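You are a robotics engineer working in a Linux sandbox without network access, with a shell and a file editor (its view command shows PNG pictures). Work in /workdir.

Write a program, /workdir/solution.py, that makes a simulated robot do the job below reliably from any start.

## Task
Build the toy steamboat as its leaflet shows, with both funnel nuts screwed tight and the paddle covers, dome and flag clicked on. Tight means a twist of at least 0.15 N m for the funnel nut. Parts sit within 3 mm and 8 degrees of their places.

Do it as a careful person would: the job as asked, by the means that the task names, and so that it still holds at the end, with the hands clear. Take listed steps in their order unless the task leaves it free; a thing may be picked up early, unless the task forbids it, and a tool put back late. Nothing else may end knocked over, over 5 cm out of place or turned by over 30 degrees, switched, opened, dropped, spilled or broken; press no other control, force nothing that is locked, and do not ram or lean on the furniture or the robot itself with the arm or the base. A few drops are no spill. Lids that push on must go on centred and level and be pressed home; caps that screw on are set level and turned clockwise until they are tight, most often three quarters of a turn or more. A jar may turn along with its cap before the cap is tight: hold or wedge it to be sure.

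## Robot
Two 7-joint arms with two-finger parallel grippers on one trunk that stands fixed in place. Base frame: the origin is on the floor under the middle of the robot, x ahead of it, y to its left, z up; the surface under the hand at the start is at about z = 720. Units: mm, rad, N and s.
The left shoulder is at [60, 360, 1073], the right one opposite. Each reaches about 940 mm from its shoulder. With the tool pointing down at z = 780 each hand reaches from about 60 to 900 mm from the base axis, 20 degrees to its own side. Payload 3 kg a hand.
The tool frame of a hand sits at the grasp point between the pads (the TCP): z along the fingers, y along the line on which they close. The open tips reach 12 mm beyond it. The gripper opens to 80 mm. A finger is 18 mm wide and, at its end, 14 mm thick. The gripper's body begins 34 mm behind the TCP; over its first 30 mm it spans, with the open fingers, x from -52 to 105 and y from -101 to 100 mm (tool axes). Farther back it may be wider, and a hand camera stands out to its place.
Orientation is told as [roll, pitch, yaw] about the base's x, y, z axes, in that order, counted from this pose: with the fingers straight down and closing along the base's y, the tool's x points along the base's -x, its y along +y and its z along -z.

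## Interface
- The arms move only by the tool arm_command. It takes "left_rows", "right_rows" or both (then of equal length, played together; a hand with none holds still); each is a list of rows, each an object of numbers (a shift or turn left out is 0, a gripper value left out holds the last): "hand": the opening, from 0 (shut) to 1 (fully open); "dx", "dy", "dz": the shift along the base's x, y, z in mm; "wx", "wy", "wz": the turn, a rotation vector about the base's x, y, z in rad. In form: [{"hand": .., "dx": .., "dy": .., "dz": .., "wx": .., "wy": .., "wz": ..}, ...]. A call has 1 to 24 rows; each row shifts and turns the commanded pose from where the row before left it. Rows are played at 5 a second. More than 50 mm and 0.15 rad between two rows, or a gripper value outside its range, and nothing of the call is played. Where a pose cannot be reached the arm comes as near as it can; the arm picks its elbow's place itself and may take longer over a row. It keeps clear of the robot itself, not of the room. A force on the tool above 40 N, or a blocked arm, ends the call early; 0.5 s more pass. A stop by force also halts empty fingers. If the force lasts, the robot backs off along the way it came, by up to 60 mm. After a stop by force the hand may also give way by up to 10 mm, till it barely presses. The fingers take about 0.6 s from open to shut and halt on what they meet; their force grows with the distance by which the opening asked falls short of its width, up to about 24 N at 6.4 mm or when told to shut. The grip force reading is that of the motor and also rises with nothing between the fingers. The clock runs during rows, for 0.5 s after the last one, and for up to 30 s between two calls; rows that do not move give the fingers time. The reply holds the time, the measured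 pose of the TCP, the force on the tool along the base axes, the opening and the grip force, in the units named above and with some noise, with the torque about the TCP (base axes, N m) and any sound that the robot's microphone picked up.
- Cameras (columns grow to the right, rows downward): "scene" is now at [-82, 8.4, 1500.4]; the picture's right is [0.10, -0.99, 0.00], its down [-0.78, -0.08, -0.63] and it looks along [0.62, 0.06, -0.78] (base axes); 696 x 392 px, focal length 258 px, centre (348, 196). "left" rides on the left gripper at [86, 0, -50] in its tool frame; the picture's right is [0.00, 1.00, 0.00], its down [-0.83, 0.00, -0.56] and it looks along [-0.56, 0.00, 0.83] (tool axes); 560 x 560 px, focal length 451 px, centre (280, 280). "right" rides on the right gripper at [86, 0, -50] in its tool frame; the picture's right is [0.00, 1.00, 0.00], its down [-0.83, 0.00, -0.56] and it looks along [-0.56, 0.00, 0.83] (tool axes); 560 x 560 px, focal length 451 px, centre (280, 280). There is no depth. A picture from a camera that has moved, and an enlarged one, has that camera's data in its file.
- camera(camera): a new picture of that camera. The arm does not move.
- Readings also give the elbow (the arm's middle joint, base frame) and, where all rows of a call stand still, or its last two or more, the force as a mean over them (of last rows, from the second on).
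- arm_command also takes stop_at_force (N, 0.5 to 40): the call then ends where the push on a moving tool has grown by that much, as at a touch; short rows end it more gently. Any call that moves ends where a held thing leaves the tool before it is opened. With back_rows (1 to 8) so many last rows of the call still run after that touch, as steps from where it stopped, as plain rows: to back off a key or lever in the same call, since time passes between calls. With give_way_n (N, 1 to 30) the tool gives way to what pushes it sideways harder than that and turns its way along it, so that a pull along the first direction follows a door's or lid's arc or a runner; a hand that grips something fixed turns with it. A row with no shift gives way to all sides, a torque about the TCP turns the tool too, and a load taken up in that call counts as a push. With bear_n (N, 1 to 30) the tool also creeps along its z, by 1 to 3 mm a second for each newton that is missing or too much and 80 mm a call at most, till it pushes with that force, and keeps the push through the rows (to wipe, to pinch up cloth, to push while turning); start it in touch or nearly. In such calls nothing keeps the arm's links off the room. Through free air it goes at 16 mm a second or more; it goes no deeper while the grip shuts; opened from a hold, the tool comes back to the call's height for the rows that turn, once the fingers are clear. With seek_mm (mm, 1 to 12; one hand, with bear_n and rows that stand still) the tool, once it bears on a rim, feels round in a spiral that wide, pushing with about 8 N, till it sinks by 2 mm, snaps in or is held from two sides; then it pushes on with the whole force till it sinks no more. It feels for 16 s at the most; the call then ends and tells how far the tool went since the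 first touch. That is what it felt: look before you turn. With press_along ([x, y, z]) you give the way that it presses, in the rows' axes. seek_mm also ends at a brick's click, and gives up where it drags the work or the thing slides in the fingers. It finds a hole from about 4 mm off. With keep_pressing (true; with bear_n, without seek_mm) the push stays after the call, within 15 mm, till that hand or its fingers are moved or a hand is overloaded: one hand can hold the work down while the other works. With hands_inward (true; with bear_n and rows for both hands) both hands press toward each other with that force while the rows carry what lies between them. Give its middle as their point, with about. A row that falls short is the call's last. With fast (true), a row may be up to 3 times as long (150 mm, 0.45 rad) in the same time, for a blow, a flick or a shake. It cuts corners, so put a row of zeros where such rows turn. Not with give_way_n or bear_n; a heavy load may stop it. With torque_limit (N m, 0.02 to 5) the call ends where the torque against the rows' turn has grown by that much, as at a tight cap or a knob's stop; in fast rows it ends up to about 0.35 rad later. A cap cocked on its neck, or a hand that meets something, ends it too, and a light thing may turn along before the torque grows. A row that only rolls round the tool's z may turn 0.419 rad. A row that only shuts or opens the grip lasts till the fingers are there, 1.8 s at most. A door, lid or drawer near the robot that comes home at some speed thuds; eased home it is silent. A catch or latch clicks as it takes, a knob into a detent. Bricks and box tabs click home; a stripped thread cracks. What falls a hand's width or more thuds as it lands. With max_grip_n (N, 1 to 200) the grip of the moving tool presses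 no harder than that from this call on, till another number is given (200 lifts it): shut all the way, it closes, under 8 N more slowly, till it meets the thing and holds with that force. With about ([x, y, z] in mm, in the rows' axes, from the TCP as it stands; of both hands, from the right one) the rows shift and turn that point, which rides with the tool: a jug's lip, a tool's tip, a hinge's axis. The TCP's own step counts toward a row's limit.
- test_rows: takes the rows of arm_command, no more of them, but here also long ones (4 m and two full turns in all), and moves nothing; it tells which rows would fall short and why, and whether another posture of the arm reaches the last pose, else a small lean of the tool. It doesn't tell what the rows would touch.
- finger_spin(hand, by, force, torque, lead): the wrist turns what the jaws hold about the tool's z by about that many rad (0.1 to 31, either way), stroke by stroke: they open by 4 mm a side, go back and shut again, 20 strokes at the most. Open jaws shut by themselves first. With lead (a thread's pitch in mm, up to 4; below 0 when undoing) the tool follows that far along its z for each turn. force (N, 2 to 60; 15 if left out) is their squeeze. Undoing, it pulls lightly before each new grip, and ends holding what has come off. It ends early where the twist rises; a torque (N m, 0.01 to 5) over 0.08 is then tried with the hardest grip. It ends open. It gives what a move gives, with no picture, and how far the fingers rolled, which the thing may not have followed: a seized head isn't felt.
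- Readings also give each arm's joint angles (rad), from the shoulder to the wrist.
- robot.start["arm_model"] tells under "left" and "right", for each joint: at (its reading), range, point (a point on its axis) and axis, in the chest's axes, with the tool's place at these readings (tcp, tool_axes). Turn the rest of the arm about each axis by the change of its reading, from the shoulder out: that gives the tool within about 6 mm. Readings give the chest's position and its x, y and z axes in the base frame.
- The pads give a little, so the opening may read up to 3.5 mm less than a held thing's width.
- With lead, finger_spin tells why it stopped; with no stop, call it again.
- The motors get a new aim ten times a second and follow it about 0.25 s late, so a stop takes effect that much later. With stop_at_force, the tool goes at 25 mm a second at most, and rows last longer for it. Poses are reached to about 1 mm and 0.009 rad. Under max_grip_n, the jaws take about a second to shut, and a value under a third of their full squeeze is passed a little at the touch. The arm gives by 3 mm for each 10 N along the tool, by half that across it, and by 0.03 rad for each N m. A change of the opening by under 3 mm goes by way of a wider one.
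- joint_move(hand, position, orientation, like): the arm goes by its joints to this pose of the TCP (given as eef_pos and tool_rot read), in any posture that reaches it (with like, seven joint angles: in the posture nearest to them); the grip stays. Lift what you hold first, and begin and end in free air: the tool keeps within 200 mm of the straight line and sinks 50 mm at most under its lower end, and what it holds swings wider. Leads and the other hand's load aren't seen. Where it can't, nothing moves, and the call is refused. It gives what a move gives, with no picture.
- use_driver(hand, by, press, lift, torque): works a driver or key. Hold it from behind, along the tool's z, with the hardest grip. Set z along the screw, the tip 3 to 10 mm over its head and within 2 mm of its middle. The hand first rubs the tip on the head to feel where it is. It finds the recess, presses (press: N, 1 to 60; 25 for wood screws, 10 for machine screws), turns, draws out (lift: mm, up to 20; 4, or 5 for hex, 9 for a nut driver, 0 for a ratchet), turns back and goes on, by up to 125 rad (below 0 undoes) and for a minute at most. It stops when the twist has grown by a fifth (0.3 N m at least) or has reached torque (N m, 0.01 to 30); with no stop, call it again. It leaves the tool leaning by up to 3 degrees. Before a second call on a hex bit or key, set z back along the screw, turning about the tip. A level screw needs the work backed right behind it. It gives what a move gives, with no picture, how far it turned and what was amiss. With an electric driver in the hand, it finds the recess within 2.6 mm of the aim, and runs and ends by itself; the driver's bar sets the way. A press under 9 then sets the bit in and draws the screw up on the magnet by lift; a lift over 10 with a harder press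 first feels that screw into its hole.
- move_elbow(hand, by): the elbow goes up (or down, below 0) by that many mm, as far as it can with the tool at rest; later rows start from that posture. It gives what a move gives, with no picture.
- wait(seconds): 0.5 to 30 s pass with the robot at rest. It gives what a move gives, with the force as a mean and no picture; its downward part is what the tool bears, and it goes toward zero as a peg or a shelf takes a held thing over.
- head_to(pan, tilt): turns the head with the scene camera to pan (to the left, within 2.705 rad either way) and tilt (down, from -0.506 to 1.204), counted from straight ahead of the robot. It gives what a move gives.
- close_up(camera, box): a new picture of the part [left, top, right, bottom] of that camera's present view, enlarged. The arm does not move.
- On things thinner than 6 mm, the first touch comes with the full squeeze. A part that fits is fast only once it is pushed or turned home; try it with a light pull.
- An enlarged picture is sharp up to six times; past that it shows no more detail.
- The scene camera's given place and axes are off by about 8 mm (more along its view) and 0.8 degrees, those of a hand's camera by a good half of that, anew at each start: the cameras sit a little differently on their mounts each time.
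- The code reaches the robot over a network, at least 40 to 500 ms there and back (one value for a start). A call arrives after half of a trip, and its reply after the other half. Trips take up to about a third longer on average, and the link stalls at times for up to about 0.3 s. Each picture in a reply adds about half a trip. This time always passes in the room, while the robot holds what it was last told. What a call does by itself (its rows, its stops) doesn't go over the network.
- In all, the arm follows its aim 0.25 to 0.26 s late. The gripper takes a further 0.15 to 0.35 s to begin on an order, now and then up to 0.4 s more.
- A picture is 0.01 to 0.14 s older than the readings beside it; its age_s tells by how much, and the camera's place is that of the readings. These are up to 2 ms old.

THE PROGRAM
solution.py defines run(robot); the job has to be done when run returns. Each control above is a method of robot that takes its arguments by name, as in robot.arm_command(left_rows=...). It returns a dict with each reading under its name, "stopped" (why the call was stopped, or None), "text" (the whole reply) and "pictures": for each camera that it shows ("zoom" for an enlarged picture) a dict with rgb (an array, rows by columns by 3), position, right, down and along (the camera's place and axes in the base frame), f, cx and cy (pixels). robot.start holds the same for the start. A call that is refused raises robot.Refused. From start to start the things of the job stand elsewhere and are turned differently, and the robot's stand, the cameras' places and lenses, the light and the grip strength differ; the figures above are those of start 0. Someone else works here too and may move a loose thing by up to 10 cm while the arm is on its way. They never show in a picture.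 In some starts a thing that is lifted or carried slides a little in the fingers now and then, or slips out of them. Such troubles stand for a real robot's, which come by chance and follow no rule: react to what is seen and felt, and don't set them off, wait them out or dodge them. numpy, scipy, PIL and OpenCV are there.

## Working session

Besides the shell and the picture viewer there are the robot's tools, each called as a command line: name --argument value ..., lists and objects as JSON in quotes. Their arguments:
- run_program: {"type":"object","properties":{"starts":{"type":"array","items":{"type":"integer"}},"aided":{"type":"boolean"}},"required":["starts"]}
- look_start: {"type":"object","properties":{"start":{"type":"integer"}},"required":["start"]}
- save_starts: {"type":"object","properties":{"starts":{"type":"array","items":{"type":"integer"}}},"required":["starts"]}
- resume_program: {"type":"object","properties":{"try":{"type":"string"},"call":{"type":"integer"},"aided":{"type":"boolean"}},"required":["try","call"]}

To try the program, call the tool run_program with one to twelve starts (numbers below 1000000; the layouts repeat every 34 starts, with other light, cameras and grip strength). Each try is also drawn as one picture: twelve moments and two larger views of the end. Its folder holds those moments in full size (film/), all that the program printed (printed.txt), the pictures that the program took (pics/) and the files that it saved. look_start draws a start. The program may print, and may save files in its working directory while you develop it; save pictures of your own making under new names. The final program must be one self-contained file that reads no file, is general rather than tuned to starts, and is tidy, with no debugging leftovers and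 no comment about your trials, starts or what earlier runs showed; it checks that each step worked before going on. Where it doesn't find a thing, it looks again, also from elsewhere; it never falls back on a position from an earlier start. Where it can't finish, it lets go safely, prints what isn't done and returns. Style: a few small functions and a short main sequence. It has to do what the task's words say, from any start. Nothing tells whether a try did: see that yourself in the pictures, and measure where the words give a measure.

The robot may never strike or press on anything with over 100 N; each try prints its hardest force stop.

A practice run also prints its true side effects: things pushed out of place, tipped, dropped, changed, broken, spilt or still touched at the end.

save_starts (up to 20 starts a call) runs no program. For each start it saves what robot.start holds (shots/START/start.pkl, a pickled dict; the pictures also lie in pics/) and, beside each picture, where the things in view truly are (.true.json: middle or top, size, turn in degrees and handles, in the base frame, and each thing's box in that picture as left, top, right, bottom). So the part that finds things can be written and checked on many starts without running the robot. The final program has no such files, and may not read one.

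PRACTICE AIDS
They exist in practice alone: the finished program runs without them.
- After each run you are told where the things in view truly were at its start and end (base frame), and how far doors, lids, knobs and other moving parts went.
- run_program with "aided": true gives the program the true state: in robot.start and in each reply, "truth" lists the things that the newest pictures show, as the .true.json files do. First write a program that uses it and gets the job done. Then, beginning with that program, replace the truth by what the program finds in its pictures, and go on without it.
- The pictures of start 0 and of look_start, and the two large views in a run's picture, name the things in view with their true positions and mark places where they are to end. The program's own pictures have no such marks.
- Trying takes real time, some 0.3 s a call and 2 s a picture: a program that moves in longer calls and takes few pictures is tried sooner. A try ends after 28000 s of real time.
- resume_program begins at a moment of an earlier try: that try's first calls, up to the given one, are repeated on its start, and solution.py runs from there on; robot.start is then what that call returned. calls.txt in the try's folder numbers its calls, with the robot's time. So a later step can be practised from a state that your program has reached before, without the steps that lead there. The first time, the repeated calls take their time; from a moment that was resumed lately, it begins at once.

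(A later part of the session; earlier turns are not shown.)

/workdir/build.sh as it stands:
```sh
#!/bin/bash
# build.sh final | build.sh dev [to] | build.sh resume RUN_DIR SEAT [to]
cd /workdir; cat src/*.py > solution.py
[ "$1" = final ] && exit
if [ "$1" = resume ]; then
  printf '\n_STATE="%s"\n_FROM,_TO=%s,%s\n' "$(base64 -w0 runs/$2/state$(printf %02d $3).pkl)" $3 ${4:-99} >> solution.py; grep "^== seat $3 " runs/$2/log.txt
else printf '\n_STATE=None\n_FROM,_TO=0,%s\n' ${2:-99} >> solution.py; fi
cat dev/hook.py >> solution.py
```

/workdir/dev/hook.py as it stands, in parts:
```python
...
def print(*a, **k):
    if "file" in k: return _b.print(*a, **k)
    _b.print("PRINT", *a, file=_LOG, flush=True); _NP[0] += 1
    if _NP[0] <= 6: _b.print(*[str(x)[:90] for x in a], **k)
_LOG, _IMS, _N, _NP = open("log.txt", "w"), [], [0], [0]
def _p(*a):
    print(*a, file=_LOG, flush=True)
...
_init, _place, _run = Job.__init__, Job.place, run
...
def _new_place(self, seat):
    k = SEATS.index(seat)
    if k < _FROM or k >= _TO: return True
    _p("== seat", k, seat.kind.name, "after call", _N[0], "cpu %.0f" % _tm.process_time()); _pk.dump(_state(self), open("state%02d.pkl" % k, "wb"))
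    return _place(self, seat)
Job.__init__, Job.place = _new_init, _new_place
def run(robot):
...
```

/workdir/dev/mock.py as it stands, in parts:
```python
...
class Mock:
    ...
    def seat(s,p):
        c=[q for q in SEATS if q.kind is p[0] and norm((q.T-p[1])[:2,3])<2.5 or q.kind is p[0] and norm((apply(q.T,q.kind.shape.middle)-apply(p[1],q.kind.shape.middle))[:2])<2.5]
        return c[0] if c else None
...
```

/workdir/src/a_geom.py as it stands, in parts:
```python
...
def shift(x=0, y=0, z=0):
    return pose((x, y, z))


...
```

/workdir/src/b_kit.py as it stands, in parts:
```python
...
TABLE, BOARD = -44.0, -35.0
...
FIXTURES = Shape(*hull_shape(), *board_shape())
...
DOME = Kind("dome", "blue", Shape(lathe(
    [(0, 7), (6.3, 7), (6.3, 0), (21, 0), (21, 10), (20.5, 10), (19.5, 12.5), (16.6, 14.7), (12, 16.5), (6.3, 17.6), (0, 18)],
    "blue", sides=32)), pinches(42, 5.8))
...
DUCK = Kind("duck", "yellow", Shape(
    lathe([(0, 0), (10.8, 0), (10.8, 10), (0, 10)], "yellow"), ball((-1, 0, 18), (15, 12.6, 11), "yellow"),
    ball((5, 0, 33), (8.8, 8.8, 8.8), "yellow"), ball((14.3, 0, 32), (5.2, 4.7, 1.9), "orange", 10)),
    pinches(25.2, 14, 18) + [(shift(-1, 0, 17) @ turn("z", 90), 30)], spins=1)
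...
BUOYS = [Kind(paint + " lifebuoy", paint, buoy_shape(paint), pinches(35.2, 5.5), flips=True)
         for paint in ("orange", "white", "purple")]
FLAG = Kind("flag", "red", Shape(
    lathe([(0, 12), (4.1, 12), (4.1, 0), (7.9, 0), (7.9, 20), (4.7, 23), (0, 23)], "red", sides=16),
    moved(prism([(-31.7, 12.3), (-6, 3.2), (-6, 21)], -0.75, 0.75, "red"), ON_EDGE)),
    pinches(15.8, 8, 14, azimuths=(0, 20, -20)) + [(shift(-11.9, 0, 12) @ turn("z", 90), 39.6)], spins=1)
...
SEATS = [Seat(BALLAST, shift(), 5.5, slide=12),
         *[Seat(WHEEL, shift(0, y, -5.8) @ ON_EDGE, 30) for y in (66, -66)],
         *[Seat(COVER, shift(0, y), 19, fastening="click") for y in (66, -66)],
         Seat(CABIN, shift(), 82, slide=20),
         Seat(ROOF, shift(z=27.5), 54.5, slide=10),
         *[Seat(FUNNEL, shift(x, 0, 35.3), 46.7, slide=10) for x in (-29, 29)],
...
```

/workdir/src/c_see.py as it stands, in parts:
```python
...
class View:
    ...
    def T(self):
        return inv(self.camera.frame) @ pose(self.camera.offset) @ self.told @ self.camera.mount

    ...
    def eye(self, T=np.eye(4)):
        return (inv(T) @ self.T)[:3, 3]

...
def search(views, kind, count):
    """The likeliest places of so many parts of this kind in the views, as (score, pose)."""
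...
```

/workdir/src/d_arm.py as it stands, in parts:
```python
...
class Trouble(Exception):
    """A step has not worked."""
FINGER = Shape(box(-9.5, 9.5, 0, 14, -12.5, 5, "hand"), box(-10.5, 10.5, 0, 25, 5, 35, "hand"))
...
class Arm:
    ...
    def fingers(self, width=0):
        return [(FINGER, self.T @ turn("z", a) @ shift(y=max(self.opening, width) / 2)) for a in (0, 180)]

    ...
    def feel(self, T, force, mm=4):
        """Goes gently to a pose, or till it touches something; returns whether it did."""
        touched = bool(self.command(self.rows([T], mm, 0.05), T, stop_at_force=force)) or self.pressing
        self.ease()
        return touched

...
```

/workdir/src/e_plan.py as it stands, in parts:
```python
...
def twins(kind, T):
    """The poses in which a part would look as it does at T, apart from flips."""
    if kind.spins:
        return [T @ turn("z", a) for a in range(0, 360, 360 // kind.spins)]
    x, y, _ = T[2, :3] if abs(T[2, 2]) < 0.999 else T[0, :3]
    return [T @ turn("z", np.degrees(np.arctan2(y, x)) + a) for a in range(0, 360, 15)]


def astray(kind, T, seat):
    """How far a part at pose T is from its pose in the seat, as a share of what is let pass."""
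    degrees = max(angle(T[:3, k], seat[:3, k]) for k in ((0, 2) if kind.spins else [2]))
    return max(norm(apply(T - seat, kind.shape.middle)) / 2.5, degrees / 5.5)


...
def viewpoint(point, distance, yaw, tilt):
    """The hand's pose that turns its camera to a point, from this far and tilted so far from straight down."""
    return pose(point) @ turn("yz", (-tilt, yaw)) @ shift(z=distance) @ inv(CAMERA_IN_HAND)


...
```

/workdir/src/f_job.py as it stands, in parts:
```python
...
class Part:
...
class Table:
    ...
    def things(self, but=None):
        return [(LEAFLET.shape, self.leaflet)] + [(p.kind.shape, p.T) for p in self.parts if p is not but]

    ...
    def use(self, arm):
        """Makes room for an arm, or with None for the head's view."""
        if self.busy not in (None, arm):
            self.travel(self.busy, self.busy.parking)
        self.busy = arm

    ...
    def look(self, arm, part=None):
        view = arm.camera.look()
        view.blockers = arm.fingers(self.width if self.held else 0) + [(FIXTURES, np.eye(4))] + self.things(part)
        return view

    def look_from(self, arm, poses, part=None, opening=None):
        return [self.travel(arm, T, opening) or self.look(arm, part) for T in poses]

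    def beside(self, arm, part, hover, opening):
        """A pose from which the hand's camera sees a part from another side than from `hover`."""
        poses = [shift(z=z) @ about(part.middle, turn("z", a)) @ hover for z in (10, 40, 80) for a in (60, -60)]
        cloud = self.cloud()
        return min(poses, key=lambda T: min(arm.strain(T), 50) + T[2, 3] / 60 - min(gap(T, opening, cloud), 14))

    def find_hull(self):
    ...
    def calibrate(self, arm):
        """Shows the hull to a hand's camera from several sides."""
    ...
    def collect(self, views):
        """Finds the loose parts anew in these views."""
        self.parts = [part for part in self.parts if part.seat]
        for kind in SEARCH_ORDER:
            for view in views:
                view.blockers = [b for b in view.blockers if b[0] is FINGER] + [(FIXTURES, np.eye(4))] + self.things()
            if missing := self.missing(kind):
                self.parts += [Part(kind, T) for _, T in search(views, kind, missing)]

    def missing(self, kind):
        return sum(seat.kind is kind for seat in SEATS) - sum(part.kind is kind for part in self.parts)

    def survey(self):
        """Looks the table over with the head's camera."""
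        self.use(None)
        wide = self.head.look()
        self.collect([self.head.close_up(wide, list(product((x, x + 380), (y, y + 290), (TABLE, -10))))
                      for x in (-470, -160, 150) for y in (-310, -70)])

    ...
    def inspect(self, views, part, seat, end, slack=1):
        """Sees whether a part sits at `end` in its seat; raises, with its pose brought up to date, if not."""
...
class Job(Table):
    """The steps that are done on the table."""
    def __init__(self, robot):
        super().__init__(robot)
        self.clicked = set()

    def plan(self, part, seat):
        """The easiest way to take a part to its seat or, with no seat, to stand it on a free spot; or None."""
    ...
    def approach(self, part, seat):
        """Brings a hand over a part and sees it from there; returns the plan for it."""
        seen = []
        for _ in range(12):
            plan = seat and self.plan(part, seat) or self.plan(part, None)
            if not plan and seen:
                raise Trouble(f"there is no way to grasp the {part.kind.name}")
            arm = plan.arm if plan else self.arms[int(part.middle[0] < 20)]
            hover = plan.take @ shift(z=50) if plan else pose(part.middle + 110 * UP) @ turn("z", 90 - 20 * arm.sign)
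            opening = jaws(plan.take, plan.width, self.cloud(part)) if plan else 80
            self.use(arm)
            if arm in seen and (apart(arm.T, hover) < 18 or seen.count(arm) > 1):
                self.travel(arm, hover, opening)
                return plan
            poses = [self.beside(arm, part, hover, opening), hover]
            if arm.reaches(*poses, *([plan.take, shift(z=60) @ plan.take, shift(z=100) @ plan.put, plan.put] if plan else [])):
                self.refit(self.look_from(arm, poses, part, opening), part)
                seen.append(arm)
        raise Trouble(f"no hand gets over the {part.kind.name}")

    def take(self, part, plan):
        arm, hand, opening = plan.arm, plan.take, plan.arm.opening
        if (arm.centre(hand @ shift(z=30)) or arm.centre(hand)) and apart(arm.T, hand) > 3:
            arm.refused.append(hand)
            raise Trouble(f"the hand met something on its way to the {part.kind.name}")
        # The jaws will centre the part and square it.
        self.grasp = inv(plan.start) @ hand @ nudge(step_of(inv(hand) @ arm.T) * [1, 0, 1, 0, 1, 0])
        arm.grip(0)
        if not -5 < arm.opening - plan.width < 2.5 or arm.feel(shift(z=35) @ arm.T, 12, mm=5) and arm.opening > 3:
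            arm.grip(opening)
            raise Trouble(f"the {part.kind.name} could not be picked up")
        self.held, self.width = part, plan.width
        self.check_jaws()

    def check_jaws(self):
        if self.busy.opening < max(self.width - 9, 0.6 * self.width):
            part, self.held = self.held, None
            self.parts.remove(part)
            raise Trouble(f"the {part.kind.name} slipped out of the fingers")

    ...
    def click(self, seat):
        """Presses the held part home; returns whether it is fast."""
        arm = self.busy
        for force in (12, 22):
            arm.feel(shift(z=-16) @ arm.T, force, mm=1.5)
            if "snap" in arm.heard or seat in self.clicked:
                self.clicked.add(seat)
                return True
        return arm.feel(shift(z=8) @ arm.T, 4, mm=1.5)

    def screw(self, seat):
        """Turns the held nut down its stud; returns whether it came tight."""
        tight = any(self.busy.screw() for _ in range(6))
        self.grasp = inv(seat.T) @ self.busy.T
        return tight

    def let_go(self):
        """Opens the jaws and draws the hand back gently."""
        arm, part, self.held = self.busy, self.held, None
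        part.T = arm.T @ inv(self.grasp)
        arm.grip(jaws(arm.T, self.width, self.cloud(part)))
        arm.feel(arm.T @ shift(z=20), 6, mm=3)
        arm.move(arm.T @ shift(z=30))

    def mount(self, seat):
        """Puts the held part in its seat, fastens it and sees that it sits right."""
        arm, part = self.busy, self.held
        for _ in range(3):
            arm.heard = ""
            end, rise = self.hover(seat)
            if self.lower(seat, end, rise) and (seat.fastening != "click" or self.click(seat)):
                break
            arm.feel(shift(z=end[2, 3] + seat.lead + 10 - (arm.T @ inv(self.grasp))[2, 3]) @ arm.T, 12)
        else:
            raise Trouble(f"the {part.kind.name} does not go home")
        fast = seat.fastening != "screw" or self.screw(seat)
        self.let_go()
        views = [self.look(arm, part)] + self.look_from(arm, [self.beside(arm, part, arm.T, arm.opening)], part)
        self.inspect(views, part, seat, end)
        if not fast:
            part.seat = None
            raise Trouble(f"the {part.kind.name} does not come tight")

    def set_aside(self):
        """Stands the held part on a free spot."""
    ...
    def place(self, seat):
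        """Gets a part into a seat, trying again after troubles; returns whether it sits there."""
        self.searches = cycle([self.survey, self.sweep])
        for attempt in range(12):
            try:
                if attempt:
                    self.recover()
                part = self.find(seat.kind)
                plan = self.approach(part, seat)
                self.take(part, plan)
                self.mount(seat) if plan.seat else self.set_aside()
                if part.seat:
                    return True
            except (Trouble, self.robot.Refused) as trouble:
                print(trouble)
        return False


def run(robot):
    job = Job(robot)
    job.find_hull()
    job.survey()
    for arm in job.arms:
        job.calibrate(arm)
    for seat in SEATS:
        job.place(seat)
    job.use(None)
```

```bash
cd /workdir; python - <<'E'
f='/workdir/src/f_job.py'; s=open(f).read()
def sub(a,b):
    global s
    assert s.count(a)==1,a; s=s.replace(a,b)
sub('''        view.blockers = arm.fingers(self.width if self.held else 0) + [(FIXTURES, np.eye(4))] + self.things(part)
        return view
''','''        view.blockers = arm.fingers(self.width if self.held else 0)
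        return self.block([view], part)[0]

    def block(self, views, but=None):
        """Tells the views which known things may hide others."""
        for view in views:
            view.blockers = [b for b in view.blockers if b[0] is FINGER] + [(FIXTURES, np.eye(4))] + self.things(but)
        return views
''')
sub('''            for view in views:
                view.blockers = [b for b in view.blockers if b[0] is FINGER] + [(FIXTURES, np.eye(4))] + self.things()
            if missing := self.missing(kind):
                self.parts += [Part(kind, T) for _, T in search(views, kind, missing)]''','''            if missing := self.missing(kind):
                self.parts += [Part(kind, T) for _, T in search(self.block(views), kind, missing)]''')
sub('''        self.clicked = set()
''','''        self.fastened = set()  # the seats where a part has clicked on or come tight

    def open_seats(self):
        return [seat for seat in SEATS if all(part.seat is not seat for part in self.parts)]
''')
sub('''            if "snap" in arm.heard or seat in self.clicked:
                self.clicked.add(seat)
                return True
''','''            if "snap" in arm.heard or seat in self.fastened:
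                return True
''')
sub('''        fast = seat.fastening != "screw" or self.screw(seat)
        self.let_go()
        views = [self.look(arm, part)] + self.look_from(arm, [self.beside(arm, part, arm.T, arm.opening)], part)
        self.inspect(views, part, seat, end)
        if not fast:
            part.seat = None
            raise Trouble(f"the {part.kind.name} does not come tight")
''','''        if seat.fastening != "screw" or self.screw(seat):
            self.fastened.add(seat)
        self.let_go()
        views = [self.look(arm, part)] + self.look_from(arm, [self.beside(arm, part, arm.T, arm.opening)], part)
        self.inspect(views, part, seat, end)
        if seat not in self.fastened:
            part.seat = None
            raise Trouble(f"the {part.kind.name} does not come tight")
''')
sub('''        """Brings a hand over a part and sees it from there; returns the plan for it."""''',
'''        """Brings a hand over a part and sees it from there; returns the plan, or None if it is in its seat."""''')
sub('''                seen.append(arm)
''','''                seen.append(arm)
                if seat in self.fastened and min(astray(part.kind, part.T, T) for T in twins(part.kind, seat.T)) < 1:
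                    part.seat = seat
                    return None
''')
sub('''                plan = self.approach(part, seat)
                self.take(part, plan)
                self.mount(seat) if plan.seat else self.set_aside()
''','''                if plan := self.approach(part, seat):
                    self.take(part, plan)
                    self.mount(seat) if plan.seat else self.set_aside()
''')
a=s.index('def run(robot)')
s=s[:a].rstrip('\n')+'''

    def review(self):
        """Looks once more at the parts that nothing holds down; returns whether they all still sit."""
        arm = max(self.arms, key=lambda arm: arm.sight)
        views = self.look_from(arm, [viewpoint((50, 0, 30), 290, yaw, 30) for yaw in (55, 125)], opening=80)
        for part in [part for part in self.parts if part.kind in (DUCK, DOME, FLAG, BUOYS[-1])]:
            try:
                self.inspect(self.block(views, part), part, part.seat, part.T, slack=2)
            except Trouble as trouble:
                print(trouble)
        return not self.open_seats()

    def finish(self):
        """Leaves the hands empty and clear, and tells what is not done."""
        for step in (self.recover if self.held else list, lambda: self.held and self.put_down(), lambda: self.use(None)):
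            try:
                step()
            except (Trouble, self.robot.Refused) as trouble:
                print(trouble)
        left = [seat.kind.name for seat in self.open_seats()]
        print("Not done: " + ", ".join(left) if left else "The steamboat is built.")


def run(robot):
    job = Job(robot)
    try:
        job.find_hull()
        job.survey()
        for arm in job.arms:
            job.calibrate(arm)
        for _ in range(2):
            if not all(job.place(seat) for seat in job.open_seats()) or job.review():
                break
    except (Trouble, robot.Refused) as trouble:
        print(trouble)
    job.finish()
'''
sub('''        self.check_jaws()
        arm.feel(shift(z=-40) @ arm.T, 4, mm=2.5)
        self.let_go()
''','''        self.put_down()

    def put_down(self):
        """Lowers the held part till it touches something, and lets it go."""
        self.check_jaws()
        self.busy.feel(shift(z=TABLE - self.busy.T[2, 3]) @ self.busy.T, 4, mm=2.5)
        self.let_go()
''')
open(f,'w').write(s)
f='/workdir/dev/hook.py'; s=open(f).read()
sub('''    return _place(self, seat)
''','''    ok = _place(self, seat)
    if not ok: _p("FAILED seat", k); _b.print("FAILED", k); _FAILED.append(k)
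    return ok or len(_FAILED) < 3
_FAILED, _review = [], Job.review
Job.review = lambda self: True if _FAILED or _FROM or _TO < 19 else _review(self)
''')
sub("if _NP[0] <= 6:","if _NP[0] <= 5 or str(a[0])[:4] in ('Not ', 'The '):")
open(f,'w').write(s)
E
./build.sh dev; (timeout 570 python dev/mock.py 1 > /tmp/m1.txt 2>&1 & TROUBLE=slide,drop,move timeout 570 python dev/mock.py 2 > /tmp/m2.txt 2>&1; wait); for f in /tmp/m1.txt /tmp/m2.txt; do echo "## $f"; tail -n 12 $f; done; tail -n 9 /tmp/mock1/log.txt | cut -c1-170; grep -E "MOCK|PRINT|FAILED|== seat" /tmp/mock2/log.txt | cut -c1-60 | tr '\n' ';' | cut -c1-2500
```

```text
## /tmp/m1.txt
The steamboat is built.
mock: 313s real, 599s sim; not seated: []
## /tmp/m2.txt
the funnel nut sits askew in the fingers
the funnel nut sits askew in the fingers
The steamboat is built.
mock: 336s real, 655s sim; not seated: []
   #424 595s l 13 [86.1 -51.5 225.0 | -3.4 -2.4 125] F[0. 0. 0.] o80.0   
 INSPECT duck OK off [ 0.1  0.  -0.1] astray 0.11 sup 0.55 sc 0.71 0.81 img 57
 INSPECT dome OK off [ 0.1 -0.1 -0.1] astray 0.49 sup 0.66 sc 0.91 0.78 img 58
 INSPECT flag OK off [ 0.1  0.  -0.1] astray 0.05 sup 0.58 sc 0.83 0.83 img 59
 INSPECT purple lifebuoy OK off [ 0.1 -0.2  0.1] astray 0.08 sup 0.66 sc 0.92 0.81 img 60
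   #426 599s l 17 [-504.4 -248.0 315.6 | 0.0 0.0 70] F[0. 0. 0.] o80.0   
PRINT The steamboat is built.
end cpu 300
PRINT mock: 313s real, 599s sim; not seated: []
== seat 0 ballast after call 30 cpu 50;MOCK slide;== seat 1 paddle wheel after call 49 cpu 64;MOCK slide;== seat 2 paddle wheel after call 69 cpu 75;== seat 3 paddle cover after call 89 cpu 87;== seat 4 paddle cover after call 110 cpu 97;== seat 5 cabin after call 131 cpu 108;== seat 6 roof after call 152 cpu 123;== seat 7 funnel after call 172 cpu 137;MOCK slide;== seat 8 funnel after call 192 cpu 148;== seat 9 funnel nut after call 212 cpu 161;MOCK slide;PRINT the funnel nut sits askew in the fingers;== seat 10 funnel nut after call 251 cpu 181;MOCK slide;PRINT the funnel nut sits askew in the fingers;MOCK slide;== seat 11 wheelhouse after call 290 cpu 202;== seat 12 duck after call 311 cpu 215;== seat 13 mast after call 332 cpu 226;== seat 14 dome after call 352 cpu 237;== seat 15 flag after call 373 cpu 250;MOCK slide;MOCK slide;== seat 16 orange lifebuoy after call 394 cpu 262;MOCK move white lifebuoy;== seat 17 white lifebuoy after call 415 cpu 279;MOCK slide;== seat 18 purple lifebuoy after call 441 cpu 297;MOCK slide;PRINT The steamboat is built.;PRINT mock: 336s real, 655s sim; not seated: [];
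```

```bash
cd /workdir && ls && cat build.sh && wc -l src/*.py dev/hook.py
```

```text
build.sh
dev
m.png
m2.png
mont.py
pics
runs
shots
solution.py
src
start0
tab.py
#!/bin/bash
# build.sh final | build.sh dev [to] | build.sh resume RUN_DIR SEAT [to]
cd /workdir; cat src/*.py > solution.py
[ "$1" = final ] && exit
if [ "$1" = resume ]; then
  printf '\n_STATE="%s"\n_FROM,_TO=%s,%s\n' "$(base64 -w0 runs/$2/state$(printf %02d $3).pkl)" $3 ${4:-99} >> solution.py; grep "^== seat $3 " runs/$2/log.txt
else printf '\n_STATE=None\n_FROM,_TO=0,%s\n' ${2:-99} >> solution.py; fi
cat dev/hook.py >> solution.py
  196 src/a_geom.py
  161 src/b_kit.py
  362 src/c_see.py
  141 src/d_arm.py
  135 src/e_plan.py
  406 src/f_job.py
  110 dev/hook.py
 1511 total
```

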